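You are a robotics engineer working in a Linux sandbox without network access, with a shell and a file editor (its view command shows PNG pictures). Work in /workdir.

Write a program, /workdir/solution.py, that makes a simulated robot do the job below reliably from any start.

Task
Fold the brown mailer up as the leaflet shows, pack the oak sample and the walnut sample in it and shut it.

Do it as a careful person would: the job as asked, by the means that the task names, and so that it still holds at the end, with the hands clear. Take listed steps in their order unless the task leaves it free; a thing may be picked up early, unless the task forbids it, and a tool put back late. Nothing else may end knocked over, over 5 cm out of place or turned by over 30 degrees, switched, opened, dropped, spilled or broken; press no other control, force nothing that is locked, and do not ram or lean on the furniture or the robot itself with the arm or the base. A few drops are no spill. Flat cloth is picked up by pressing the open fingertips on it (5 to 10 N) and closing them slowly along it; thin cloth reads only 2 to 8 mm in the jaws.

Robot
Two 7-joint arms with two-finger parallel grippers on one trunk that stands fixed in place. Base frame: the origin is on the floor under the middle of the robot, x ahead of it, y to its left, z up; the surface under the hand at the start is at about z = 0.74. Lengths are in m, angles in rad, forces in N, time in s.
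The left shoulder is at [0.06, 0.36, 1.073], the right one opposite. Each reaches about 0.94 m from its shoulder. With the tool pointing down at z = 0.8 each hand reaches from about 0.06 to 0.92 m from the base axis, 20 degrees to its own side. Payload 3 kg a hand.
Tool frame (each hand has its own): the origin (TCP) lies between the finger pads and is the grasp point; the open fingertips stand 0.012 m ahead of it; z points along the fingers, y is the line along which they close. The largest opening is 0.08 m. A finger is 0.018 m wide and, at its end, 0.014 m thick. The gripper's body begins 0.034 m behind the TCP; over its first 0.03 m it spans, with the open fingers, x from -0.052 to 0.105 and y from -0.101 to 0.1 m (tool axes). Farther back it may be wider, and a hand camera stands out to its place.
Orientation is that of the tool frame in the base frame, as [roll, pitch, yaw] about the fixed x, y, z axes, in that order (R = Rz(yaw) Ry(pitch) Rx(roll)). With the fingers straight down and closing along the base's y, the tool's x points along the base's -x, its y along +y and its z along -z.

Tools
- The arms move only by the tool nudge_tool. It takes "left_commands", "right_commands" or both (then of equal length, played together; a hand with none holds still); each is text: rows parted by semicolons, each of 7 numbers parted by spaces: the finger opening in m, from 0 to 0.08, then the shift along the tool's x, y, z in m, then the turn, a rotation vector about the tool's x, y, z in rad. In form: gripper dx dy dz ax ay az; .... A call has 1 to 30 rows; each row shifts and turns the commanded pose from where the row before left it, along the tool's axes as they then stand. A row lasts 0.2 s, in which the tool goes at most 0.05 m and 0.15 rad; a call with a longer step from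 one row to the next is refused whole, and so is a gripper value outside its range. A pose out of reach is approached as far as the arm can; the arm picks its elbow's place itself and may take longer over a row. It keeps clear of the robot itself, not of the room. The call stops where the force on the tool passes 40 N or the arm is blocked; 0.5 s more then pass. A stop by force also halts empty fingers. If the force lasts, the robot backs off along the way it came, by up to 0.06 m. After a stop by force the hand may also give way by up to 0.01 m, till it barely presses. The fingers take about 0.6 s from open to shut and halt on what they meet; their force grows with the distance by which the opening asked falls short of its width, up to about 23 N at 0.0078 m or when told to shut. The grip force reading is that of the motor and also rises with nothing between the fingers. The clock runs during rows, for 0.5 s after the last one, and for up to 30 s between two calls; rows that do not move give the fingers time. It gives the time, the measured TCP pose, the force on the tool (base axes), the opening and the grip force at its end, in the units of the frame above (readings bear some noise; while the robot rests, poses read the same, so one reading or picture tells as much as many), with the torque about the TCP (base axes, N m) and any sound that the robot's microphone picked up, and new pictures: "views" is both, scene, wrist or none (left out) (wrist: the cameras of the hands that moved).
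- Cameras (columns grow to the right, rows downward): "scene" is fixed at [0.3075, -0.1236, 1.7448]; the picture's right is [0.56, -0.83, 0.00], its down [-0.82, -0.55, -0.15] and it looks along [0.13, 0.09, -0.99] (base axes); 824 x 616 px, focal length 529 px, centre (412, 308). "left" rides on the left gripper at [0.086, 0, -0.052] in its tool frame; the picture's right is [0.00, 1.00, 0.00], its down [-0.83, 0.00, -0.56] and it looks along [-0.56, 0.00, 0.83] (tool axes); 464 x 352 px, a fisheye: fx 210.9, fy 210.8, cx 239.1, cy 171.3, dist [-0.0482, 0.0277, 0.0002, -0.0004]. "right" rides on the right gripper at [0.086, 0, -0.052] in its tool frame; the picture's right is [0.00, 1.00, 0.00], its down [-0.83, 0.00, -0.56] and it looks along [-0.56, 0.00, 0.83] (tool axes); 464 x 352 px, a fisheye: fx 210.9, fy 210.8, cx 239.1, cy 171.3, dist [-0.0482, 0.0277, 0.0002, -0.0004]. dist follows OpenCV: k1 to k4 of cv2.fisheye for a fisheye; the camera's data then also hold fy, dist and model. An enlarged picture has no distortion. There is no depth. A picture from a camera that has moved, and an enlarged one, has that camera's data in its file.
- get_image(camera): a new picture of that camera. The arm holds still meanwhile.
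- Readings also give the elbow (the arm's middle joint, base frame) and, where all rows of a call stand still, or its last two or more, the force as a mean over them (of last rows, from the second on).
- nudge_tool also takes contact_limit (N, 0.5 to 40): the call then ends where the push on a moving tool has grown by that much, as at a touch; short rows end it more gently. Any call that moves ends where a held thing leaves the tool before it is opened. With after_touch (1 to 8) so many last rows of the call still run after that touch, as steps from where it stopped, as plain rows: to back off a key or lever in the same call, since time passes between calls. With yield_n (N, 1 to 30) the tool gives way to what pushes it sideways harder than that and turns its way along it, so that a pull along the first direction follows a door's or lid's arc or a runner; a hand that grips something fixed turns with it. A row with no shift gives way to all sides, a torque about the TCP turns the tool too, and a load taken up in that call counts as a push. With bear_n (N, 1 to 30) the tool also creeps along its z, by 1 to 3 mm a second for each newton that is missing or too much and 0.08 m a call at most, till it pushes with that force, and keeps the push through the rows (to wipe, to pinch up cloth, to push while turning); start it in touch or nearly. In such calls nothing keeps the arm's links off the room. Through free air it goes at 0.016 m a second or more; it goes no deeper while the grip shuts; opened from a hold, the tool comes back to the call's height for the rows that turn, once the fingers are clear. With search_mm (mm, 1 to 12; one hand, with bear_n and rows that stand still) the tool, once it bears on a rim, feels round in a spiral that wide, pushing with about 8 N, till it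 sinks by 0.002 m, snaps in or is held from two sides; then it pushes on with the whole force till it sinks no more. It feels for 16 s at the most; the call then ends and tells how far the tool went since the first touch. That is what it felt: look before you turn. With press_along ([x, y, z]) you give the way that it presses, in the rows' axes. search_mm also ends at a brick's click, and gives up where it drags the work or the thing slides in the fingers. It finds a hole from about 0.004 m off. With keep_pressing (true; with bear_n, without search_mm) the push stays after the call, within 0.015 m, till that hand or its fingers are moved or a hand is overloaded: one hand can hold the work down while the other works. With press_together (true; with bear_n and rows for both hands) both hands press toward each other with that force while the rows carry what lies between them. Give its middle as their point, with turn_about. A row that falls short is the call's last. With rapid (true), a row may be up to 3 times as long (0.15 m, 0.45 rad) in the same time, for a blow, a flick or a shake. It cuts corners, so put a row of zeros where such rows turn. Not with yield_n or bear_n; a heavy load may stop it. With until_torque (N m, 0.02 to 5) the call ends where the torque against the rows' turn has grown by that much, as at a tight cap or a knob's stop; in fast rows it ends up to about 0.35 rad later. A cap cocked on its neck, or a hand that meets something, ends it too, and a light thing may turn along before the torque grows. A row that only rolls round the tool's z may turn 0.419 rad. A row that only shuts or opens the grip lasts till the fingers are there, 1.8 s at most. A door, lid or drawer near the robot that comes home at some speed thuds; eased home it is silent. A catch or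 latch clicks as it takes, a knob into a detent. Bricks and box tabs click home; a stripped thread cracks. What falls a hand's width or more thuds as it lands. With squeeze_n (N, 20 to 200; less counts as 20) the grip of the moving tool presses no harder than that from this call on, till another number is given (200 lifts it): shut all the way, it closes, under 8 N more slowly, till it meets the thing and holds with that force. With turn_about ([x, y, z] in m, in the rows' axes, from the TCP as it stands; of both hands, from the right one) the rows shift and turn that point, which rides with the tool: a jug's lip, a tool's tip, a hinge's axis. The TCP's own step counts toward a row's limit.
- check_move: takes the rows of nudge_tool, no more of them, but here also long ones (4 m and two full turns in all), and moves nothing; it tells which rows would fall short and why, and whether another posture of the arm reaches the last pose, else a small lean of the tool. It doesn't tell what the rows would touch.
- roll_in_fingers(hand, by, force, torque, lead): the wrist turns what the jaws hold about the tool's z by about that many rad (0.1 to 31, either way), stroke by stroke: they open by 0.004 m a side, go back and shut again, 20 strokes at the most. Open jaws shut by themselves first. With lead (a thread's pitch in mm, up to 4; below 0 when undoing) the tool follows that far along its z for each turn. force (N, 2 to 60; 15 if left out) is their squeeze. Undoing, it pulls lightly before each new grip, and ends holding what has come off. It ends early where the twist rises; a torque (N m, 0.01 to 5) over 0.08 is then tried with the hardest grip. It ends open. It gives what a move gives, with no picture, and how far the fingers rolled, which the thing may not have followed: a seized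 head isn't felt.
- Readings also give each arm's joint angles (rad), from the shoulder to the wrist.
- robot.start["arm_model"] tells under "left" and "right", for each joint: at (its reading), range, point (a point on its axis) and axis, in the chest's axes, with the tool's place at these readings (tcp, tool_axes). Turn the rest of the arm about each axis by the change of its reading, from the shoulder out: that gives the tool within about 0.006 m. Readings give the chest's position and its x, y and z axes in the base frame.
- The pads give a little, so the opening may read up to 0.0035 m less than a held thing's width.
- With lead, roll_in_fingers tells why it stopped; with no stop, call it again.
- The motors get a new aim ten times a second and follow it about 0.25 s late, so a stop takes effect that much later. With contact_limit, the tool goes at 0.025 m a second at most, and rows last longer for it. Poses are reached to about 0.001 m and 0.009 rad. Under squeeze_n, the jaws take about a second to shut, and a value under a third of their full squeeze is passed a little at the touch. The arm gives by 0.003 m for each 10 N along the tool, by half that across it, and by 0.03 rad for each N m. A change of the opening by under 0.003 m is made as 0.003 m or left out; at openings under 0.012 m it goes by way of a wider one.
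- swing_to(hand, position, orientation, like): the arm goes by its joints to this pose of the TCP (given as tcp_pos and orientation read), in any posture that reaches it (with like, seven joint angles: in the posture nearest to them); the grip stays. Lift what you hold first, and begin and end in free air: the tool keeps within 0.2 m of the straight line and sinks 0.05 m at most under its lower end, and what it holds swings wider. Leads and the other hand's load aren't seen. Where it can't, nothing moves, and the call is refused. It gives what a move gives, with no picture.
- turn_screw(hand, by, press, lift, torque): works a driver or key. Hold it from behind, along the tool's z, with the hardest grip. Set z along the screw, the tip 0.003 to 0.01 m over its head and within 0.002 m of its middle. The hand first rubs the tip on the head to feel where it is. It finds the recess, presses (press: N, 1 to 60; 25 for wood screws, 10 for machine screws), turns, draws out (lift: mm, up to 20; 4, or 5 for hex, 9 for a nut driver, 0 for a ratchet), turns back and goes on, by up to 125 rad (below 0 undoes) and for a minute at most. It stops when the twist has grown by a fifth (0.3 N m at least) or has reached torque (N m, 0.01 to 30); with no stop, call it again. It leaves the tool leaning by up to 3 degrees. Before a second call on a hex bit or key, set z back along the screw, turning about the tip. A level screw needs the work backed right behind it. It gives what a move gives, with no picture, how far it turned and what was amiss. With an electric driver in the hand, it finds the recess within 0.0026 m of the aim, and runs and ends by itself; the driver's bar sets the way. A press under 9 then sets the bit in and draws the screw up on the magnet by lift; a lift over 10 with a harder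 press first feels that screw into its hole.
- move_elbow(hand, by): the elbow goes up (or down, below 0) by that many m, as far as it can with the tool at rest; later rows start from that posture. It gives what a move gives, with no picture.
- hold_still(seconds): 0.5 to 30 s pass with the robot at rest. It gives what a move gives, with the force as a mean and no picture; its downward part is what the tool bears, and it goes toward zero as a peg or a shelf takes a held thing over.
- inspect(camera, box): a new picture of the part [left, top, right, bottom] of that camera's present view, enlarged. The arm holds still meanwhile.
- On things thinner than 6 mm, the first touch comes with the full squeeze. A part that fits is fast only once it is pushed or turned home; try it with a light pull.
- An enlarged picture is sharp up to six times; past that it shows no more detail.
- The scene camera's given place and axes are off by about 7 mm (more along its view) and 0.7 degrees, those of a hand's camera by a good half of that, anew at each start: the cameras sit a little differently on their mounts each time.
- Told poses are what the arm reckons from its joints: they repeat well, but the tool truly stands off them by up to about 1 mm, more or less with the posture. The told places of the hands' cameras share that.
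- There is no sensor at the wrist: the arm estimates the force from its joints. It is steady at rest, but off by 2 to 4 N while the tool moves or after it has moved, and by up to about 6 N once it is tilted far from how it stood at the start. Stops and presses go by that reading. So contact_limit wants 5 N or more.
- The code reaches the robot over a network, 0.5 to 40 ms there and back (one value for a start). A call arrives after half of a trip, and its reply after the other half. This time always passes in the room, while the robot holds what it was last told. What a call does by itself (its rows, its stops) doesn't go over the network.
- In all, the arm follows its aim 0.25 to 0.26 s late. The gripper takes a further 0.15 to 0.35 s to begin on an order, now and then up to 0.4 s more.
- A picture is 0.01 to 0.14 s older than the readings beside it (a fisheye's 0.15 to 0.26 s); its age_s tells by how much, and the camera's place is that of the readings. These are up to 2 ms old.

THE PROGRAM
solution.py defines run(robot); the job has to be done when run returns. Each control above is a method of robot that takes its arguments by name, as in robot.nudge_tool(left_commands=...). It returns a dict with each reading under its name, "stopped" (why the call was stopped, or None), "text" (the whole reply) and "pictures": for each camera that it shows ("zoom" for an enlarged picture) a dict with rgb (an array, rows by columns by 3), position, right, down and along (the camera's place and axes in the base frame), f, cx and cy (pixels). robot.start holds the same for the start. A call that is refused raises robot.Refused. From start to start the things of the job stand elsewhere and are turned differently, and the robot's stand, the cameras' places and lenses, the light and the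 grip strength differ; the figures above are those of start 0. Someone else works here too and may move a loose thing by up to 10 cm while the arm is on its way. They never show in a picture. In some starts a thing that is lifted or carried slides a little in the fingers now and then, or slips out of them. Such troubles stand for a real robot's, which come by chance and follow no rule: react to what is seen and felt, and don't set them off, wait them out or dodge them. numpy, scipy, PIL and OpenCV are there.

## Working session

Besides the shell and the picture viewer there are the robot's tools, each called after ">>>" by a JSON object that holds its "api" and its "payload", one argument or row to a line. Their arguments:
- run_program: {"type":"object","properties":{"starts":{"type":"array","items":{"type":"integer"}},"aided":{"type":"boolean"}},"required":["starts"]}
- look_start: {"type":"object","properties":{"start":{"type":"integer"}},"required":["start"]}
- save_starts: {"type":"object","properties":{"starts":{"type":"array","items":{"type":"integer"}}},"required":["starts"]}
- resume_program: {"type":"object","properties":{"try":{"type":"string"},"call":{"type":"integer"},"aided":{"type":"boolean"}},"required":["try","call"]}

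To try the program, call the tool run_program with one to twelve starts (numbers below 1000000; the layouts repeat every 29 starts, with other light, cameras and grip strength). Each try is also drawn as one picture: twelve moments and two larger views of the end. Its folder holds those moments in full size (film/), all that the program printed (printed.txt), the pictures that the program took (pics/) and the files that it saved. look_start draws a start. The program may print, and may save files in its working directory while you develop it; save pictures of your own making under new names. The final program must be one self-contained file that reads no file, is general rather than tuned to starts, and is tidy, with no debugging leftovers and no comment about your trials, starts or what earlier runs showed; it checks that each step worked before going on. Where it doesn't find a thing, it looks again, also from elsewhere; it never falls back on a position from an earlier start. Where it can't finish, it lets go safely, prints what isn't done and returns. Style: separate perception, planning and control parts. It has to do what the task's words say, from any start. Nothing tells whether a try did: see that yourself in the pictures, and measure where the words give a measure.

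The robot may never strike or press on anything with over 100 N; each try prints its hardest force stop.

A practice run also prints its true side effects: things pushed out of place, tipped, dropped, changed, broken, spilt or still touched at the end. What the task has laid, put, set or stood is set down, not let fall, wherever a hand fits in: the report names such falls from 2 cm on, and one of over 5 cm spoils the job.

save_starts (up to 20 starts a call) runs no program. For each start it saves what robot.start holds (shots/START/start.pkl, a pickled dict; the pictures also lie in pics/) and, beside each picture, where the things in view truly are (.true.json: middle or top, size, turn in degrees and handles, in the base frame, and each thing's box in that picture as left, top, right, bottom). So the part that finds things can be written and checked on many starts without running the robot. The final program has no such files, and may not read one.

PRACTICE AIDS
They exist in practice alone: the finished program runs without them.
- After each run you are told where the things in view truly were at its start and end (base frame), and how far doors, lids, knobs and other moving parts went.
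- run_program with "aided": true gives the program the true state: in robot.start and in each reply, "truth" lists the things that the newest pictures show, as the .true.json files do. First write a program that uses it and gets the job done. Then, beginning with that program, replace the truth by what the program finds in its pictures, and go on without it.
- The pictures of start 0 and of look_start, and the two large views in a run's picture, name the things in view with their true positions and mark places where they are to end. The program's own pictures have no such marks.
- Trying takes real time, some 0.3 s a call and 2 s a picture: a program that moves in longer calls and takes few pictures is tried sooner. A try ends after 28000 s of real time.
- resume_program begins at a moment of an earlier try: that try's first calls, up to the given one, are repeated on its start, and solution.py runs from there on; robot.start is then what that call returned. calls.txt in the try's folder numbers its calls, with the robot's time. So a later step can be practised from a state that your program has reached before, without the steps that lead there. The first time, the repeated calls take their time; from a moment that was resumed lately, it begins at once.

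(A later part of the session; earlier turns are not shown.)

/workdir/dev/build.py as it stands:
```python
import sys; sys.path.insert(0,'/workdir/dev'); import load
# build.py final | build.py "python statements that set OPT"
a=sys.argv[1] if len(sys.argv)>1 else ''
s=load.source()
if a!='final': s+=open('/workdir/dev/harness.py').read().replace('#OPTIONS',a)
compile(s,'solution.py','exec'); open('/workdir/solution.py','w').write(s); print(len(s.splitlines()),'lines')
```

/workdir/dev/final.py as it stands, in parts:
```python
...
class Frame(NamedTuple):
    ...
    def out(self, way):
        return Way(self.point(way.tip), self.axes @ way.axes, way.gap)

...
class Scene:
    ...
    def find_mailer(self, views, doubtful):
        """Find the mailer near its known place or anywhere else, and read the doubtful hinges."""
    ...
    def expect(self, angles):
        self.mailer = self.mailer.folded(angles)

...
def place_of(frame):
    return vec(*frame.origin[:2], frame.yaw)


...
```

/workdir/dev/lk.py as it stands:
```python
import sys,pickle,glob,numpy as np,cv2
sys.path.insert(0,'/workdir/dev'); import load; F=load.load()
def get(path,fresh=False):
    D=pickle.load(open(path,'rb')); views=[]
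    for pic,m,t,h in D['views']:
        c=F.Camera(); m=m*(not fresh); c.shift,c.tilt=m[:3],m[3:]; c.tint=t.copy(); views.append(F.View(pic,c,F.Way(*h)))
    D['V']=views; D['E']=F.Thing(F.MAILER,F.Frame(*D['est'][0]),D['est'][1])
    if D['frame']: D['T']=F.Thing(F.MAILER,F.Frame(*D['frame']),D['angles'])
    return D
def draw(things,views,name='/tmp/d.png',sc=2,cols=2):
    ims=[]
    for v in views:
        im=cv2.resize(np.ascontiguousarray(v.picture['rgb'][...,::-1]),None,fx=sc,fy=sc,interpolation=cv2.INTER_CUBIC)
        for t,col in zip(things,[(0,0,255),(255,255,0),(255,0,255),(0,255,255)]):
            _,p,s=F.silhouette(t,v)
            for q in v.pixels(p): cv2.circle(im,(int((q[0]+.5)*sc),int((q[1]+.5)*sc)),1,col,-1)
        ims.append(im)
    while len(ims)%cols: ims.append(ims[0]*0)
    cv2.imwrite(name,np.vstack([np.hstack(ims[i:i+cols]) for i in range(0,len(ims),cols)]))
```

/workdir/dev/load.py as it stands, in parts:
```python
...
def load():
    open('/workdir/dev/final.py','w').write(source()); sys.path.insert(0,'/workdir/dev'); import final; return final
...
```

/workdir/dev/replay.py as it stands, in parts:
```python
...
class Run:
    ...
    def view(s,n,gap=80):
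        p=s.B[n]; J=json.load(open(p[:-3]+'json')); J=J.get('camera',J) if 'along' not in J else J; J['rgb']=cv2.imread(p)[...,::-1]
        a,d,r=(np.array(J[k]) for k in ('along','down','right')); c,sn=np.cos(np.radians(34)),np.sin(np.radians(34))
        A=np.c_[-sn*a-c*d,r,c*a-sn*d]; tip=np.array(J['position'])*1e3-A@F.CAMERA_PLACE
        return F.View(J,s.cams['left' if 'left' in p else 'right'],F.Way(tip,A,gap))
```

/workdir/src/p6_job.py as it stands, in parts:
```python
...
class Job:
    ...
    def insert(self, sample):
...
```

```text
truly, at the end (base frame, m): brown mailer middle [0.526, 0.112, 0.741], turned -91.0 degrees; oak sample middle [0.66, -0.184, 0.748], turned 146.0 degrees; brown mailer inside top [0.53, 0.112, 0.743], turned -91.0 degrees; walnut sample middle [0.385, -0.201, 0.748], turned -159.0 degrees; brown mailer tuck flap middle [0.575, 0.111, 0.938], turned to 2.1 degrees (shut 90.0, open 0.0); brown mailer left lid wing middle [0.586, 0.216, 0.857], turned to 0.0 degrees (shut 90.0, open 0.0); brown mailer right lid wing middle [0.583, 0.007, 0.858], turned to -1.3 degrees (shut 90.0, open 0.0); brown mailer right inner wall middle [0.524, -0.003, 0.819], turned to 8.4 degrees (shut 90.0, open 0.0); brown mailer right wall top middle [0.524, -0.02, 0.79], turned to 65.5 degrees (shut 90.0, open 0.0); brown mailer lid middle [0.584, 0.111, 0.857], turned to 11.9 degrees (shut 90.0, open 0.0); brown mailer left front ear middle [0.492, 0.205, 0.773], turned to 84.0 degrees (shut 90.0, open 0.0); brown mailer left back ear middle [0.563, 0.205, 0.773], turned to 82.8 degrees (shut 90.0, open 0.0); brown mailer right front ear middle [0.489, 0.021, 0.773], turned to 85.9 degrees (shut 90.0, open 0.0); brown mailer right outer wall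 middle [0.524, -0.002, 0.764], turned to 48.2 degrees (shut 90.0, open 0.0); brown mailer left inner wall middle [0.529, 0.303, 0.742], turned to 0.3 degrees (shut 90.0, open 0.0); brown mailer left wall top middle [0.529, 0.27, 0.742], turned to -0.3 degrees (shut 90.0, open 0.0)
truly, parts that move: brown mailer lid turns from 90 (shut) to 0 (open) degrees: -0 at the start, -0 to 26.4 on the way, 11.9 at the end; brown mailer back wall turns from 90 (shut) to 0 (open) degrees: -0 at the start, -0.5 to 143.8 on the way, 83.6 at the end; brown mailer right lid wing turns from 90 (shut) to 0 (open) degrees: 0 at the start, -2.4 to 0.1 on the way, -1.3 at the end; brown mailer tuck flap turns from 90 (shut) to 0 (open) degrees: -0 at the start, -20.4 to 43.4 on the way, 2.1 at the end; brown mailer left lid wing turns from 90 (shut) to 0 (open) degrees: 0 at the start, 0 to 0 on the way, 0 at the end; brown mailer right back ear turns from 90 (shut) to 0 (open) degrees: 0 at the start, -17 to 143.9 on the way, 84 at the end; brown mailer left back ear turns from 90 (shut) to 0 (open) degrees: 0 at the start, -17 to 142.6 on the way, 82.8 at the end; brown mailer right outer wall turns from 90 (shut) to 0 (open) degrees: -0 at the start, -0.6 to 90.4 on the way, 48.2 at the end
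Could not roll the right wall in: stopped in row 7 (right hand): the force on the tool passed its limit at 46 N (the readings are from after the stop); the commanded pose is now the measured one
Could not roll the right wall in: stopped in row 4 (right hand): the force on the tool passed its limit at 40 N (the readings are from after the stop); the commanded pose is now the measured one
Could not roll the right wall in: stopped in row 4 (right hand): the force on the tool passed its limit at 48 N (the readings are from after the stop); the commanded pose is now the measured one
Could not roll the right wall in: stopped in row 4 (right hand): the force on the tool passed its limit at 41 N (the readings are from after the stop); the commanded pose is now the measured one
Could not roll the right wall in: stopped in row 5 (right hand): the force on the tool passed its limit at 45 N (the readings are from after the stop); the commanded pose is now the measured one
Not done: roll the right wall in; roll the left wall in; pack the first sample; pack the second sample; fold the right wing; fold the left wing; shut the lid

start 1460: the program ran to its end; ended at 908 s after 532 calls; force stops 1, the hardest at 44 N; side effects: none; picture: runs/122_start1460/film.png
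truly, at the start (base frame, m): brown mailer middle [0.418, 0.173, 0.741], turned -87.0 degrees; oak sample middle [0.544, -0.087, 0.748], turned -79.0 degrees; brown mailer inside top [0.422, 0.173, 0.743], turned -87.0 degrees; walnut sample middle [0.442, -0.185, 0.748], turned 109.0 degrees; brown mailer right inner wall middle [0.429, -0.018, 0.741], turned to 0.0 degrees (shut 90.0, open 0.0); brown mailer back wall middle [0.505, 0.178, 0.741], turned to -0.0 degrees (shut 90.0, open 0.0); end bracket middle [0.525, -0.338, 0.757], turned 5.0 degrees; brown mailer left back ear middle [0.497, 0.293, 0.741], turned to 0.0 degrees (shut 90.0, open 0.0); brown mailer left outer wall middle [0.411, 0.297, 0.741], turned to -0.0 degrees (shut 90.0, open 0.0); brown mailer right wall top middle [0.427, 0.015, 0.741], turned to 0.0 degrees (shut 90.0, open 0.0); brown mailer lid middle [0.59, 0.183, 0.741], turned to -0.0 degrees (shut 90.0, open 0.0); brown mailer left lid wing middle [0.585, 0.287, 0.741], turned to 0.0 degrees (shut 90.0, open 0.0); brown mailer left wall top middle [0.409, 0.331, 0.741], turned to 0.0 degrees (shut 90.0, open 0.0); brown mailer left inner wall middle [0.407, 0.364, 0.741], turned to 0.0 degrees (shut 90.0, open 0.0); brown mailer right back ear middle [0.51, 0.063, 0.741], turned to 0.0 degrees (shut 90.0, open 0.0); brown mailer right outer wall middle [0.425, 0.049, 0.741], turned to -0.0 degrees (shut 90.0, open 0.0)
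truly, at the end (base frame, m): brown mailer right wall top middle [0.53, -0.01, 0.803], turned to 90.2 degrees (shut 90.0, open 0.0); brown mailer right lid wing middle [0.531, -0.002, 0.778], turned to 89.5 degrees (shut 90.0, open 0.0); brown mailer right outer wall middle [0.53, -0.013, 0.772], turned to 89.5 degrees (shut 90.0, open 0.0); brown mailer right inner wall middle [0.53, -0.006, 0.772], turned to 89.2 degrees (shut 90.0, open 0.0); brown mailer left wall top middle [0.543, 0.17, 0.803], turned to 88.8 degrees (shut 90.0, open 0.0); brown mailer lid middle [0.537, 0.08, 0.8], turned to 91.3 degrees (shut 90.0, open 0.0); mailer leaflet middle [0.861, 0.085, 0.873], turned -88.0 degrees; brown mailer left lid wing middle [0.543, 0.162, 0.778], turned to 89.3 degrees (shut 90.0, open 0.0); brown mailer left outer wall middle [0.543, 0.174, 0.772], turned to 89.5 degrees (shut 90.0, open 0.0); brown mailer left inner wall middle [0.543, 0.166, 0.773], turned to 90.5 degrees (shut 90.0, open 0.0); brown mailer front wall middle [0.48, 0.084, 0.772], turned to 89.3 degrees (shut 90.0, open 0.0); brown mailer tuck flap middle [0.483, 0.084, 0.771], turned to 88.3 degrees (shut 90.0, open 0.0); brown mailer back wall middle [0.592, 0.076, 0.772], turned to 91.1 degrees (shut 90.0, open 0.0); end bracket middle [0.525, -0.338, 0.757], turned 5.0 degrees; screw stand middle [0.718, 0.573, 0.753], turned -90.0 degrees
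truly, parts that move: brown mailer right inner wall turns from 90 (shut) to 0 (open) degrees: 0 at the start, 0 to 104.8 on the way, 89.2 at the end; brown mailer back wall turns from 90 (shut) to 0 (open) degrees: -0 at the start, -0 to 142.7 on the way, 91.1 at the end; brown mailer left back ear turns from 90 (shut) to 0 (open) degrees: 0 at the start, -13.8 to 140.8 on the way, 89.5 at the end; brown mailer left outer wall turns from 90 (shut) to 0 (open) degrees: -0 at the start, -0 to 90.4 on the way, 89.5 at the end; brown mailer right wall top turns from 90 (shut) to 0 (open) degrees: 0 at the start, -0.3 to 97.9 on the way, 90.2 at the end; brown mailer lid turns from 90 (shut) to 0 (open) degrees: -0 at the start, -0 to 91.3 on the way, 91.3 at the end; brown mailer left lid wing turns from 90 (shut) to 0 (open) degrees: 0 at the start, -0.1 to 150.7 on the way, 89.3 at the end; brown mailer left wall top turns from 90 (shut) to 0 (open) degrees: 0 at the start, -0.3 to 99.6 on the way, 88.8 at the end
Could not make room on the bench: the sample has moved
Could not make room on the bench: a finger came down on something
Could not fold the front wall: the front wall stands at 11 degrees
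The samples are packed and the mailer is shut.

start 1463: the program ran to its end; ended at 802 s after 461 calls; force stops 0; side effects: none; picture: runs/122_start1463/film.png
truly, at the start (base frame, m): brown mailer middle [0.418, 0.098, 0.741], turned -102.0 degrees; oak sample middle [0.418, -0.187, 0.748], turned -9.0 degrees; brown mailer inside top [0.422, 0.097, 0.743], turned -102.0 degrees; walnut sample middle [0.632, -0.149, 0.748], turned -121.0 degrees; brown mailer left lid wing middle [0.609, 0.164, 0.741], turned to 0.0 degrees (shut 90.0, open 0.0); brown mailer left back ear middle [0.525, 0.193, 0.741], turned to 0.0 degrees (shut 90.0, open 0.0); brown mailer left wall top middle [0.45, 0.253, 0.741], turned to 0.0 degrees (shut 90.0, open 0.0); brown mailer left inner wall middle [0.457, 0.285, 0.741], turned to 0.0 degrees (shut 90.0, open 0.0); brown mailer left outer wall middle [0.443, 0.219, 0.741], turned to -0.0 degrees (shut 90.0, open 0.0); brown mailer lid middle [0.586, 0.062, 0.741], turned to -0.0 degrees (shut 90.0, open 0.0); mailer leaflet middle [0.863, 0.197, 0.873], turned -93.0 degrees; brown mailer back wall middle [0.503, 0.08, 0.741], turned to -0.0 degrees (shut 90.0, open 0.0); brown mailer tuck flap middle [0.666, 0.045, 0.741], turned to -0.0 degrees (shut 90.0, open 0.0); end bracket middle [0.525, -0.338, 0.757], turned 5.0 degrees; brown mailer left front ear middle [0.358, 0.228, 0.741], turned to -0.0 degrees (shut 90.0, open 0.0); brown mailer right lid wing middle [0.565, -0.04, 0.741], turned to 0.0 degrees (shut 90.0, open 0.0)
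truly, at the end (base frame, m): brown mailer right wall top middle [0.518, -0.021, 0.803], turned to 88.6 degrees (shut 90.0, open 0.0); mailer leaflet middle [0.863, 0.197, 0.873], turned -93.0 degrees; brown mailer right lid wing middle [0.519, -0.013, 0.778], turned to 89.2 degrees (shut 90.0, open 0.0); brown mailer right outer wall middle [0.518, -0.025, 0.772], turned to 89.5 degrees (shut 90.0, open 0.0); brown mailer right inner wall middle [0.518, -0.017, 0.773], turned to 90.7 degrees (shut 90.0, open 0.0); brown mailer left wall top middle [0.524, 0.159, 0.803], turned to 89.2 degrees (shut 90.0, open 0.0); brown mailer lid middle [0.521, 0.069, 0.8], turned to 91.3 degrees (shut 90.0, open 0.0); brown mailer left lid wing middle [0.524, 0.151, 0.778], turned to 89.0 degrees (shut 90.0, open 0.0); brown mailer left outer wall middle [0.524, 0.162, 0.772], turned to 89.5 degrees (shut 90.0, open 0.0); brown mailer front wall middle [0.464, 0.071, 0.772], turned to 89.3 degrees (shut 90.0, open 0.0); brown mailer left inner wall middle [0.523, 0.155, 0.773], turned to 90.1 degrees (shut 90.0, open 0.0); brown mailer back wall middle [0.577, 0.067, 0.772], turned to 91.1 degrees (shut 90.0, open 0.0); end bracket middle [0.525, -0.338, 0.757], turned 5.0 degrees; knurled screw middle [0.718, 0.543, 0.764], turned 90.0 degrees; chain link middle [0.413, -0.425, 0.757], turned 0.0 degrees; screw stand middle [0.718, 0.573, 0.753], turned -90.0 degrees
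truly, parts that move: brown mailer left lid wing turns from 90 (shut) to 0 (open) degrees: 0 at the start, 0 to 150.9 on the way, 89 at the end; brown mailer left back ear turns from 90 (shut) to 0 (open) degrees: 0 at the start, -14.9 to 140.7 on the way, 89.5 at the end; brown mailer left wall top turns from 90 (shut) to 0 (open) degrees: 0 at the start, -0.3 to 99.2 on the way, 89.2 at the end; brown mailer left inner wall turns from 90 (shut) to 0 (open) degrees: 0 at the start, 0 to 107.9 on the way, 90.1 at the end; brown mailer left outer wall turns from 90 (shut) to 0 (open) degrees: -0 at the start, -0 to 90.4 on the way, 89.5 at the end; brown mailer lid turns from 90 (shut) to 0 (open) degrees: -0 at the start, -0 to 91.3 on the way, 91.3 at the end; brown mailer back wall turns from 90 (shut) to 0 (open) degrees: -0 at the start, -0 to 143.2 on the way, 91.1 at the end; brown mailer tuck flap turns from 90 (shut) to 0 (open) degrees: -0 at the start, -17.1 to 120.5 on the way, 88.3 at the end
Could not make room on the bench: the sample has moved
The samples are packed and the mailer is shut.

start 1466: the program ran to its end; ended at 826 s after 463 calls; force stops 0; side effects: none; picture: runs/122_start1466/film.png
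truly, at the start (base frame, m): brown mailer middle [0.546, 0.172, 0.741], turned 41.0 degrees; oak sample middle [0.364, -0.208, 0.748], turned 153.0 degrees; brown mailer inside top [0.544, 0.175, 0.743], turned 41.0 degrees; walnut sample middle [0.505, -0.146, 0.748], turned -177.0 degrees; brown mailer right back ear middle [0.576, 0.312, 0.741], turned to 0.0 degrees (shut 90.0, open 0.0); brown mailer right lid wing middle [0.51, 0.371, 0.741], turned to 0.0 degrees (shut 90.0, open 0.0); brown mailer right outer wall middle [0.639, 0.253, 0.741], turned to -0.0 degrees (shut 90.0, open 0.0); brown mailer right wall top middle [0.665, 0.276, 0.741], turned to 0.0 degrees (shut 90.0, open 0.0); brown mailer right inner wall middle [0.69, 0.298, 0.741], turned to 0.0 degrees (shut 90.0, open 0.0); brown mailer back wall middle [0.489, 0.237, 0.741], turned to -0.0 degrees (shut 90.0, open 0.0); brown mailer lid middle [0.432, 0.301, 0.741], turned to -0.0 degrees (shut 90.0, open 0.0); brown mailer right front ear middle [0.689, 0.183, 0.741], turned to -0.0 degrees (shut 90.0, open 0.0); red sanding drum middle [0.543, 0.543, 0.75], turned 90.0 degrees; brown mailer tuck flap middle [0.378, 0.363, 0.741], turned to -0.0 degrees (shut 90.0, open 0.0); knurled screw middle [0.718, 0.543, 0.764], turned 90.0 degrees; brown mailer front wall middle [0.603, 0.106, 0.741], turned to 0.0 degrees (shut 90.0, open 0.0)
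truly, at the end (base frame, m): brown mailer right wall top middle [0.518, -0.028, 0.803], turned to 89.1 degrees (shut 90.0, open 0.0); mailer leaflet middle [0.856, 0.17, 0.873], turned -90.0 degrees; brown mailer right lid wing middle [0.519, -0.02, 0.778], turned to 90.0 degrees (shut 90.0, open 0.0); brown mailer right outer wall middle [0.518, -0.032, 0.772], turned to 89.5 degrees (shut 90.0, open 0.0); brown mailer right inner wall middle [0.518, -0.024, 0.773], turned to 90.2 degrees (shut 90.0, open 0.0); brown mailer left wall top middle [0.53, 0.152, 0.803], turned to 89.2 degrees (shut 90.0, open 0.0); brown mailer lid middle [0.525, 0.062, 0.8], turned to 91.3 degrees (shut 90.0, open 0.0); brown mailer left lid wing middle [0.53, 0.144, 0.778], turned to 89.4 degrees (shut 90.0, open 0.0); brown mailer left outer wall middle [0.53, 0.155, 0.772], turned to 89.5 degrees (shut 90.0, open 0.0); brown mailer left inner wall middle [0.53, 0.148, 0.773], turned to 90.1 degrees (shut 90.0, open 0.0); brown mailer front wall middle [0.467, 0.065, 0.772], turned to 89.3 degrees (shut 90.0, open 0.0); brown mailer back wall middle [0.58, 0.058, 0.772], turned to 91.1 degrees (shut 90.0, open 0.0); end bracket middle [0.525, -0.338, 0.757], turned 5.0 degrees; knurled screw middle [0.718, 0.543, 0.764], turned 90.0 degrees; chain link middle [0.413, -0.425, 0.757], turned 0.0 degrees
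truly, parts that move: brown mailer right back ear turns from 90 (shut) to 0 (open) degrees: 0 at the start, -12.3 to 142.7 on the way, 89.5 at the end; brown mailer right lid wing turns from 90 (shut) to 0 (open) degrees: 0 at the start, -0.3 to 151.9 on the way, 90 at the end; brown mailer right outer wall turns from 90 (shut) to 0 (open) degrees: -0 at the start, -1.4 to 90.4 on the way, 89.5 at the end; brown mailer right wall top turns from 90 (shut) to 0 (open) degrees: 0 at the start, -0.3 to 97.6 on the way, 89.1 at the end; brown mailer right inner wall turns from 90 (shut) to 0 (open) degrees: 0 at the start, 0 to 105 on the way, 90.2 at the end; brown mailer back wall turns from 90 (shut) to 0 (open) degrees: -0 at the start, -0 to 142 on the way, 91.1 at the end; brown mailer lid turns from 90 (shut) to 0 (open) degrees: -0 at the start, -0 to 91.3 on the way, 91.3 at the end; brown mailer right front ear turns from 90 (shut) to 0 (open) degrees: -0 at the start, -12.8 to 144.8 on the way, 89.5 at the end
The samples are packed and the mailer is shut.

start 1467: the program ran to its end; ended at 877 s after 477 calls; force stops 1, the hardest at 44 N; side effects: none; picture: runs/122_start1467/film.png
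truly, at the start (base frame, m): brown mailer middle [0.44, 0.094, 0.741], turned -25.0 degrees; oak sample middle [0.319, -0.216, 0.748], turned -35.0 degrees; brown mailer inside top [0.442, 0.098, 0.743], turned -25.0 degrees; walnut sample middle [0.461, -0.228, 0.748], turned 96.0 degrees; end bracket middle [0.475, -0.388, 0.757], turned 5.0 degrees; brown mailer right lid wing middle [0.607, 0.208, 0.741], turned to 0.0 degrees (shut 90.0, open 0.0); brown mailer right front ear middle [0.509, -0.032, 0.741], turned to -0.0 degrees (shut 90.0, open 0.0); brown mailer lid middle [0.512, 0.251, 0.741], turned to -0.0 degrees (shut 90.0, open 0.0); brown mailer right back ear middle [0.58, 0.124, 0.741], turned to 0.0 degrees (shut 90.0, open 0.0); brown mailer tuck flap middle [0.547, 0.325, 0.741], turned to -0.0 degrees (shut 90.0, open 0.0); mailer leaflet middle [0.82, 0.107, 0.873], turned -91.0 degrees; brown mailer back wall middle [0.477, 0.174, 0.741], turned to -0.0 degrees (shut 90.0, open 0.0); brown mailer front wall middle [0.404, 0.016, 0.741], turned to 0.0 degrees (shut 90.0, open 0.0); brown mailer right inner wall middle [0.614, 0.014, 0.741], turned to 0.0 degrees (shut 90.0, open 0.0); brown mailer right wall top middle [0.584, 0.028, 0.741], turned to 0.0 degrees (shut 90.0, open 0.0); brown mailer right outer wall middle [0.553, 0.042, 0.741], turned to -0.0 degrees (shut 90.0, open 0.0)
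truly, at the end (base frame, m): brown mailer right wall top middle [0.51, -0.012, 0.803], turned to 87.7 degrees (shut 90.0, open 0.0); brown mailer right lid wing middle [0.511, -0.005, 0.778], turned to 89.0 degrees (shut 90.0, open 0.0); brown mailer right outer wall middle [0.51, -0.016, 0.772], turned to 89.5 degrees (shut 90.0, open 0.0); brown mailer right inner wall middle [0.51, -0.009, 0.773], turned to 91.6 degrees (shut 90.0, open 0.0); mailer leaflet middle [0.82, 0.107, 0.873], turned -91.0 degrees; brown mailer left wall top middle [0.516, 0.168, 0.803], turned to 89.1 degrees (shut 90.0, open 0.0); brown mailer lid middle [0.513, 0.078, 0.8], turned to 91.2 degrees (shut 90.0, open 0.0); brown mailer left lid wing middle [0.516, 0.16, 0.778], turned to 89.6 degrees (shut 90.0, open 0.0); brown mailer left outer wall middle [0.516, 0.171, 0.772], turned to 89.5 degrees (shut 90.0, open 0.0); brown mailer front wall middle [0.456, 0.079, 0.772], turned to 89.2 degrees (shut 90.0, open 0.0); brown mailer left inner wall middle [0.516, 0.164, 0.773], turned to 90.2 degrees (shut 90.0, open 0.0); brown mailer back wall middle [0.569, 0.076, 0.772], turned to 91.2 degrees (shut 90.0, open 0.0); knurled screw middle [0.668, 0.493, 0.764], turned 90.0 degrees; screw stand middle [0.668, 0.523, 0.753], turned -90.0 degrees; knurled screw middle [0.668, 0.553, 0.764], turned 90.0 degrees; end bracket middle [0.475, -0.388, 0.757], turned 5.0 degrees
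truly, parts that move: brown mailer right lid wing turns from 90 (shut) to 0 (open) degrees: 0 at the start, -1.1 to 149.7 on the way, 89 at the end; brown mailer right front ear turns from 90 (shut) to 0 (open) degrees: -0 at the start, -13 to 146.9 on the way, 89.5 at the end; brown mailer lid turns from 90 (shut) to 0 (open) degrees: -0 at the start, -0 to 91.2 on the way, 91.2 at the end; brown mailer right back ear turns from 90 (shut) to 0 (open) degrees: 0 at the start, -16.9 to 142.9 on the way, 89.5 at the end; brown mailer tuck flap turns from 90 (shut) to 0 (open) degrees: -0 at the start, -21.1 to 116.3 on the way, 88.4 at the end; brown mailer back wall turns from 90 (shut) to 0 (open) degrees: -0 at the start, -0 to 143.8 on the way, 91.2 at the end; brown mailer front wall turns from 90 (shut) to 0 (open) degrees: 0 at the start, 0 to 141.1 on the way, 89.2 at the end; brown mailer right inner wall turns from 90 (shut) to 0 (open) degrees: 0 at the start, 0 to 105.3 on the way, 91.6 at the end
Could not roll the right wall in: stopped in row 7 (right hand): the force on the tool passed its limit at 44 N (the readings are from after the stop); the commanded pose is now the measured one
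The samples are packed and the mailer is shut.

start 1477: the program ran to its end; ended at 781 s after 447 calls; force stops 1, the hardest at 40 N; side effects: none; picture: runs/122_start1477/film.png
truly, at the start (base frame, m): brown mailer middle [0.437, 0.245, 0.741], turned -61.0 degrees; oak sample middle [0.388, -0.192, 0.748], turned -150.0 degrees; brown mailer inside top [0.44, 0.247, 0.743], turned -61.0 degrees; walnut sample middle [0.453, -0.084, 0.748], turned -170.0 degrees; end bracket middle [0.525, -0.238, 0.757], turned 5.0 degrees; brown mailer right inner wall middle [0.529, 0.078, 0.741], turned to 0.0 degrees (shut 90.0, open 0.0); brown mailer back wall middle [0.513, 0.287, 0.741], turned to -0.0 degrees (shut 90.0, open 0.0); brown mailer right wall top middle [0.513, 0.107, 0.741], turned to 0.0 degrees (shut 90.0, open 0.0); brown mailer left back ear middle [0.456, 0.387, 0.741], turned to 0.0 degrees (shut 90.0, open 0.0); brown mailer left outer wall middle [0.377, 0.354, 0.741], turned to -0.0 degrees (shut 90.0, open 0.0); brown mailer lid middle [0.588, 0.328, 0.741], turned to -0.0 degrees (shut 90.0, open 0.0); brown mailer left wall top middle [0.36, 0.383, 0.741], turned to 0.0 degrees (shut 90.0, open 0.0); brown mailer front wall middle [0.361, 0.203, 0.741], turned to 0.0 degrees (shut 90.0, open 0.0); brown mailer left lid wing middle [0.538, 0.42, 0.741], turned to 0.0 degrees (shut 90.0, open 0.0); brown mailer right outer wall middle [0.497, 0.136, 0.741], turned to -0.0 degrees (shut 90.0, open 0.0); brown mailer right back ear middle [0.567, 0.186, 0.741], turned to 0.0 degrees (shut 90.0, open 0.0)
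truly, at the end (base frame, m): brown mailer right wall top middle [0.503, 0.001, 0.803], turned to 88.1 degrees (shut 90.0, open 0.0); mailer leaflet middle [0.877, 0.205, 0.873], turned -90.0 degrees; brown mailer right lid wing middle [0.504, 0.008, 0.778], turned to 89.0 degrees (shut 90.0, open 0.0); brown mailer right outer wall middle [0.502, -0.003, 0.772], turned to 89.5 degrees (shut 90.0, open 0.0); brown mailer right inner wall middle [0.503, 0.004, 0.773], turned to 91.2 degrees (shut 90.0, open 0.0); brown mailer left wall top middle [0.525, 0.18, 0.803], turned to 89.4 degrees (shut 90.0, open 0.0); brown mailer lid middle [0.514, 0.09, 0.8], turned to 91.2 degrees (shut 90.0, open 0.0); brown mailer left lid wing middle [0.524, 0.172, 0.778], turned to 89.0 degrees (shut 90.0, open 0.0); brown mailer left outer wall middle [0.525, 0.183, 0.772], turned to 89.5 degrees (shut 90.0, open 0.0); brown mailer front wall middle [0.457, 0.097, 0.772], turned to 89.2 degrees (shut 90.0, open 0.0); brown mailer left inner wall middle [0.524, 0.176, 0.773], turned to 89.9 degrees (shut 90.0, open 0.0); end bracket middle [0.525, -0.238, 0.757], turned 5.0 degrees; brown mailer back wall middle [0.569, 0.083, 0.772], turned to 91.2 degrees (shut 90.0, open 0.0); chain link middle [0.413, -0.327, 0.757], turned 2.0 degrees
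truly, parts that move: brown mailer right inner wall turns from 90 (shut) to 0 (open) degrees: 0 at the start, 0 to 105.6 on the way, 91.2 at the end; brown mailer back wall turns from 90 (shut) to 0 (open) degrees: -0 at the start, -0 to 143.4 on the way, 91.2 at the end; brown mailer right wall top turns from 90 (shut) to 0 (open) degrees: 0 at the start, -0.3 to 97.3 on the way, 88.1 at the end; brown mailer left back ear turns from 90 (shut) to 0 (open) degrees: 0 at the start, -16 to 143 on the way, 89.5 at the end; brown mailer left outer wall turns from 90 (shut) to 0 (open) degrees: -0 at the start, -0 to 90.3 on the way, 89.5 at the end; brown mailer lid turns from 90 (shut) to 0 (open) degrees: -0 at the start, -0 to 91.2 on the way, 91.2 at the end; brown mailer left wall top turns from 90 (shut) to 0 (open) degrees: 0 at the start, -0.3 to 98.4 on the way, 89.4 at the end; brown mailer front wall turns from 90 (shut) to 0 (open) degrees: 0 at the start, 0 to 139.9 on the way, 89.2 at the end
The samples are packed and the mailer is shut.

start 1478: the program ran to its end; ended at 761 s after 421 calls; force stops 1, the hardest at 40 N; side effects: none; picture: runs/122_start1478/film.png
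truly, at the start (base frame, m): brown mailer middle [0.389, 0.046, 0.741], turned -94.0 degrees; oak sample middle [0.554, -0.238, 0.748], turned 164.0 degrees; brown mailer inside top [0.393, 0.046, 0.743], turned -94.0 degrees; walnut sample middle [0.504, -0.154, 0.748], turned 174.0 degrees; brown mailer left lid wing middle [0.569, 0.138, 0.741], turned to 0.0 degrees (shut 90.0, open 0.0); mailer leaflet middle [0.805, -0.002, 0.873], turned -94.0 degrees; end bracket middle [0.475, -0.388, 0.757], turned 5.0 degrees; brown mailer tuck flap middle [0.642, 0.027, 0.741], turned to -0.0 degrees (shut 90.0, open 0.0); brown mailer left back ear middle [0.483, 0.155, 0.741], turned to 0.0 degrees (shut 90.0, open 0.0); brown mailer lid middle [0.561, 0.033, 0.741], turned to -0.0 degrees (shut 90.0, open 0.0); brown mailer right inner wall middle [0.374, -0.144, 0.741], turned to 0.0 degrees (shut 90.0, open 0.0); brown mailer right wall top middle [0.377, -0.111, 0.741], turned to 0.0 degrees (shut 90.0, open 0.0); brown mailer right back ear middle [0.465, -0.075, 0.741], turned to 0.0 degrees (shut 90.0, open 0.0); brown mailer back wall middle [0.475, 0.04, 0.741], turned to -0.0 degrees (shut 90.0, open 0.0); brown mailer right outer wall middle [0.379, -0.077, 0.741], turned to -0.0 degrees (shut 90.0, open 0.0); chain link middle [0.363, -0.475, 0.757], turned 0.0 degrees
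truly, at the end (base frame, m): brown mailer right wall top middle [0.499, -0.029, 0.803], turned to 89.5 degrees (shut 90.0, open 0.0); brown mailer right lid wing middle [0.5, -0.021, 0.778], turned to 90.0 degrees (shut 90.0, open 0.0); brown mailer right outer wall middle [0.499, -0.033, 0.772], turned to 89.5 degrees (shut 90.0, open 0.0); brown mailer right inner wall middle [0.499, -0.026, 0.773], turned to 89.8 degrees (shut 90.0, open 0.0); brown mailer left wall top middle [0.509, 0.151, 0.803], turned to 89.7 degrees (shut 90.0, open 0.0); brown mailer lid middle [0.505, 0.061, 0.8], turned to 91.3 degrees (shut 90.0, open 0.0); brown mailer left lid wing middle [0.51, 0.143, 0.778], turned to 90.0 degrees (shut 90.0, open 0.0); brown mailer left outer wall middle [0.51, 0.154, 0.772], turned to 89.5 degrees (shut 90.0, open 0.0); brown mailer front wall middle [0.447, 0.064, 0.772], turned to 89.3 degrees (shut 90.0, open 0.0); brown mailer tuck flap middle [0.451, 0.064, 0.771], turned to 88.2 degrees (shut 90.0, open 0.0); brown mailer left inner wall middle [0.509, 0.147, 0.773], turned to 89.7 degrees (shut 90.0, open 0.0); brown mailer back wall middle [0.56, 0.058, 0.772], turned to 91.1 degrees (shut 90.0, open 0.0); mailer leaflet middle [0.805, -0.002, 0.873], turned -94.0 degrees; knurled screw middle [0.668, 0.493, 0.764], turned 90.0 degrees; end bracket middle [0.475, -0.388, 0.757], turned 5.0 degrees; screw stand middle [0.668, 0.523, 0.753], turned -90.0 degrees
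truly, parts that move: brown mailer left lid wing turns from 90 (shut) to 0 (open) degrees: 0 at the start, -0.5 to 151.7 on the way, 90 at the end; brown mailer tuck flap turns from 90 (shut) to 0 (open) degrees: -0 at the start, -18.2 to 115.6 on the way, 88.2 at the end; brown mailer left back ear turns from 90 (shut) to 0 (open) degrees: 0 at the start, -14.3 to 141.7 on the way, 89.5 at the end; brown mailer lid turns from 90 (shut) to 0 (open) degrees: -0 at the start, -0 to 91.4 on the way, 91.3 at the end; brown mailer right inner wall turns from 90 (shut) to 0 (open) degrees: 0 at the start, 0 to 104.6 on the way, 89.8 at the end; brown mailer right wall top turns from 90 (shut) to 0 (open) degrees: 0 at the start, -0.3 to 98.2 on the way, 89.5 at the end; brown mailer right back ear turns from 90 (shut) to 0 (open) degrees: 0 at the start, -14.3 to 142.6 on the way, 89.5 at the end; brown mailer back wall turns from 90 (shut) to 0 (open) degrees: -0 at the start, -0 to 142.9 on the way, 91.1 at the end
The samples are packed and the mailer is shut.
```

```bash
cd /workdir; python3 - <<'E'
import sys; sys.path.insert(0,'dev')
for d in ('122_start1458','122_start1467'):
    C=[l.split() for l in open('runs/%s/calls.txt'%d) if l[0].isdigit()]
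    print(d); print([l for l in open('runs/%s/calls.txt'%d) if len(l.split())>4][:12])
    t0=0; out=[]
    for c in C:
        t=float(c[1]); out.append('%s%s(%.1f)'%(c[0],c[3][0],t-t0)); t0=t
    print(' '.join(out[225:330] if '58' in d else out[195:290]))
E
ls runs/122_start1458 runs/122_start1458/film
```

```text
122_start1458
[]
226n(2.3) 227h(1.0) 228g(0.0) 229g(0.1) 230n(2.6) 231n(0.8) 232n(5.3) 233n(2.0) 234h(6.5) 235n(3.8) 236n(4.5) 237h(6.6) 238n(2.3) 239n(1.4) 240n(2.3) 241h(1.1) 242g(0.0) 243g(0.1) 244s(4.6) 245s(4.4) 246n(2.3) 247h(1.1) 248g(0.0) 249g(0.0) 250n(2.2) 251n(1.7) 252n(1.2) 253n(1.5) 254n(1.6) 255n(2.1) 256n(2.3) 257n(1.8) 258n(1.5) 259n(4.6) 260n(4.1) 261n(4.8) 262n(3.1) 263h(1.1) 264g(0.0) 265n(1.9) 266n(1.3) 267n(2.0) 268n(1.3) 269n(2.0) 270n(1.9) 271n(2.0) 272s(1.8) 273s(5.4) 274h(1.0) 275g(0.0) 276g(0.1) 277s(2.8) 278s(4.6) 279n(2.1) 280h(1.1) 281g(0.0) 282g(0.0) 283n(2.1) 284n(1.9) 285n(1.2) 286n(1.5) 287n(1.6) 288n(2.1) 289n(2.2) 290n(1.7) 291n(1.6) 292n(4.5) 293n(4.2) 294n(4.7) 295n(3.2) 296h(1.0) 297g(0.1) 298n(1.8) 299n(1.4) 300n(1.1) 301n(2.6) 302n(1.4) 303n(2.1) 304n(2.0) 305n(1.9) 306s(1.8) 307s(4.5) 308h(1.0) 309g(0.0) 310g(0.1) 311s(2.9) 312s(4.4) 313n(2.1) 314h(1.1) 315g(0.0) 316g(0.1) 317n(2.0) 318n(1.8) 319n(1.1) 320n(1.8) 321n(1.5) 322n(2.2) 323n(2.1) 324n(1.8) 325n(1.5) 326n(4.6) 327n(4.1) 328n(4.8) 329n(3.2) 330h(1.0)
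122_start1467
[]
196n(2.5) 197n(1.9) 198n(2.3) 199h(1.0) 200g(0.1) 201g(0.0) 202s(4.6) 203s(5.5) 204n(3.0) 205h(1.0) 206g(0.0) 207g(0.1) 208n(2.1) 209n(1.7) 210n(1.2) 211n(1.5) 212n(1.6) 213n(2.9) 214n(2.3) 215n(1.7) 216n(1.6) 217n(4.6) 218n(4.1) 219n(4.8) 220n(3.1) 221h(1.0) 222g(0.1) 223n(1.9) 224n(1.3) 225n(1.9) 226n(1.3) 227n(2.6) 228n(1.9) 229n(2.8) 230s(4.3) 231s(2.7) 232h(1.1) 233g(0.0) 234g(0.1) 235s(2.8) 236s(5.0) 237n(3.0) 238h(1.0) 239g(0.0) 240g(0.1) 241n(2.0) 242n(1.8) 243n(1.1) 244n(1.6) 245n(1.5) 246n(2.2) 247n(2.1) 248n(1.8) 249n(1.5) 250n(4.6) 251n(4.1) 252n(4.8) 253n(3.2) 254h(1.0) 255g(0.0) 256n(1.9) 257n(1.4) 258n(1.9) 259n(2.6) 260n(1.6) 261n(0.9) 262n(1.0) 263n(0.7) 264h(2.5) 265n(1.0) 266n(1.3) 267n(1.6) 268n(1.0) 269n(1.0) 270n(1.0) 271n(0.9) 272h(2.5) 273n(1.4) 274n(1.3) 275n(1.8) 276n(2.6) 277n(2.1) 278n(3.6) 279h(1.0) 280g(0.1) 281g(0.0) 282s(4.9) 283s(3.3) 284n(2.2) 285h(1.0) 286g(0.1) 287g(0.0) 288n(2.1) 289n(1.7) 290n(1.2)
runs/122_start1458:
calls.txt
film
film.png
pics
printed.txt
solution.py

runs/122_start1458/film:
00_0s.png
01_35s.png
02_58s.png
03_98s.png
04_125s.png
05_179s.png
06_226s.png
07_317s.png
08_398s.png
09_550s.png
10_645s.png
11_754s.png
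```

View /workdir/runs/122_start1458/film.png

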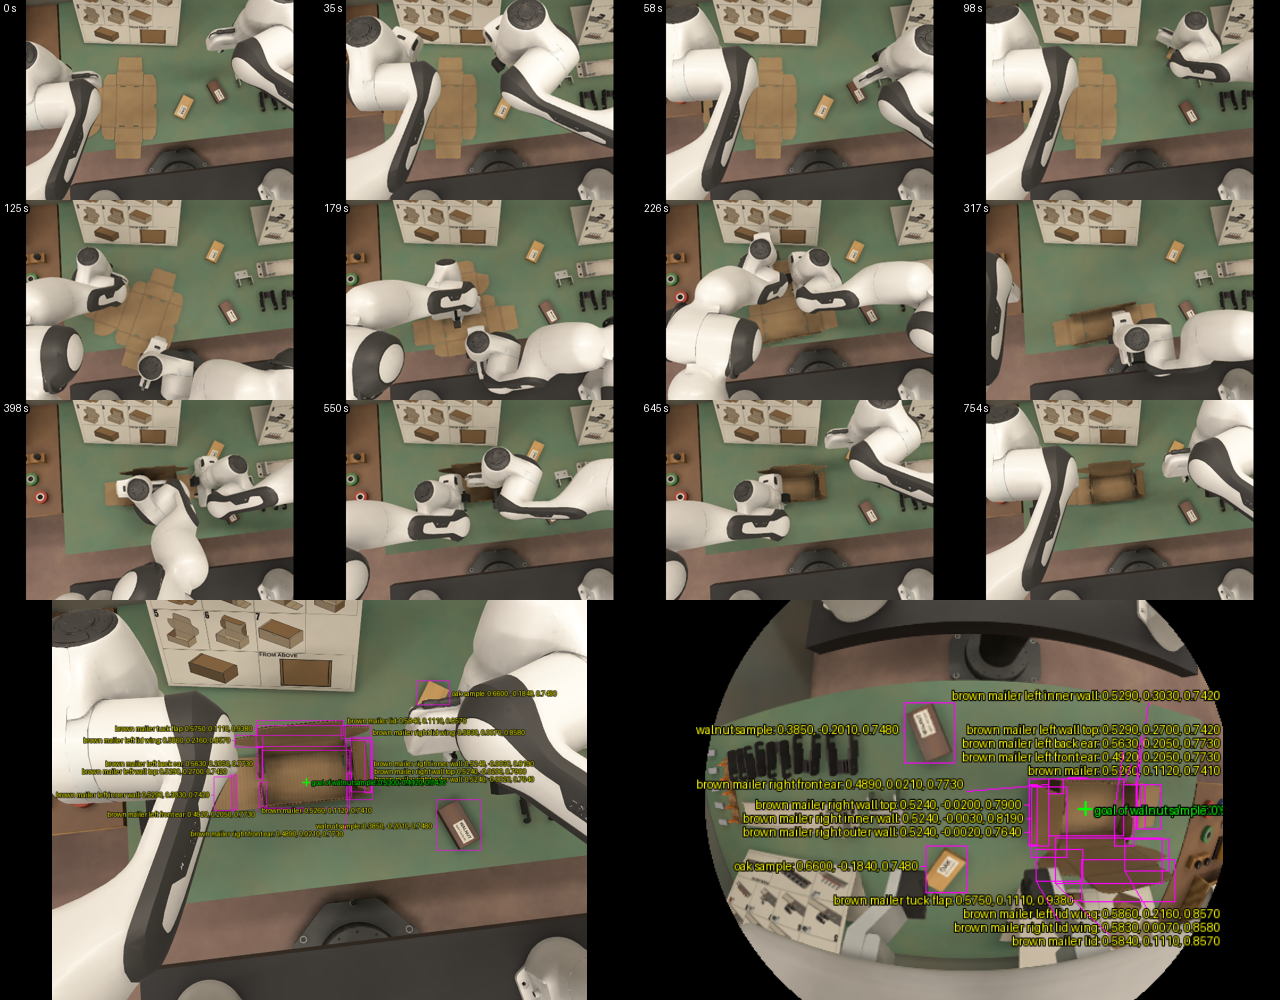

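>>> {"api": "save_starts", "payload": {
  "starts": [1458,1467]
}}

```text
shots/1458: start.pkl, pics/000_scene.true.json, pics/000_right.true.json, pics/000_left.true.json
shots/1467: start.pkl, pics/000_scene.true.json, pics/000_right.true.json, pics/000_left.true.json
```

```bash
cd /workdir && cat > dev/mkstate.py <<'E'
# mkstate.py run holdcall index : a harness state from a clean run, at a confirm's hold_still
import sys; sys.path.insert(0,'/workdir/dev')
from replay import *
d,n,index=sys.argv[1],int(sys.argv[2]),int(sys.argv[3]); start=d.split('start')[1]
A={"front wall":82,"back wall":85,"lid":13,"tuck flap":2,**{f"{s} {e} ear":83 for s in("left","right") for e in("front","back")}}
if index>10: A.update({f"right {k}":90 for k in F.SIDE_HINGES},**{"front wall":89,"back wall":88,"lid":9})
if index>11: A.update({f"left {k}":90 for k in F.SIDE_HINGES},**{"back wall":90})
R=Run(d); R.sc.expect(A)
print(R.sc.find_mailer([R.view(n+1),R.view(n+2)],[]),F.place_of(R.sc.mailer.frame),R.sc.mailer.angles)
st=pickle.load(open('/workdir/shots/%s/start.pkl'%start,'rb'))
S=dict(start={k:st[k] for k in ('arm_model','chest axes','chest position')},n=n,truth={},index=index,frame=tuple(R.sc.mailer.frame),angles=R.sc.mailer.angles,samples=[],
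 cams={h:(np.r_[c.shift,c.tilt],c.tint) for h,c in R.cams.items()},aim=None,bench={},job=dict(box_place=F.place_of(R.sc.mailer.frame)))
pickle.dump(S,open('/workdir/dev/state_%s.pkl'%start,'wb'))
E
python3 dev/mkstate.py 122_start1458 241 10; python3 dev/mkstate.py 122_start1467 199 10
python3 dev/build.py "ATTEMPTS=1; OPT.update(verbose=1,seat=1,resume='/workdir/dev/state_1458.pkl',until='roll the right',split=(264,285,2))"
```

```text
True [519.8 101.4 268.2] {'front wall': np.float64(80.8033534767096), 'back wall': np.float64(77.13795320593456), 'lid': np.float64(10.948828780772871), 'tuck flap': np.float64(1.585493214668619), 'left front ear': 83, 'left back ear': 83, 'right front ear': 83, 'right back ear': 83}
True [509.2  68.  271.4] {'front wall': np.float64(78.25976372890145), 'back wall': np.float64(76.40621430742114), 'lid': np.float64(13.189186022047148), 'tuck flap': np.float64(2.357004905931052), 'left front ear': 83, 'left back ear': 83, 'right front ear': 83, 'right back ear': 83}
2203 lines
```

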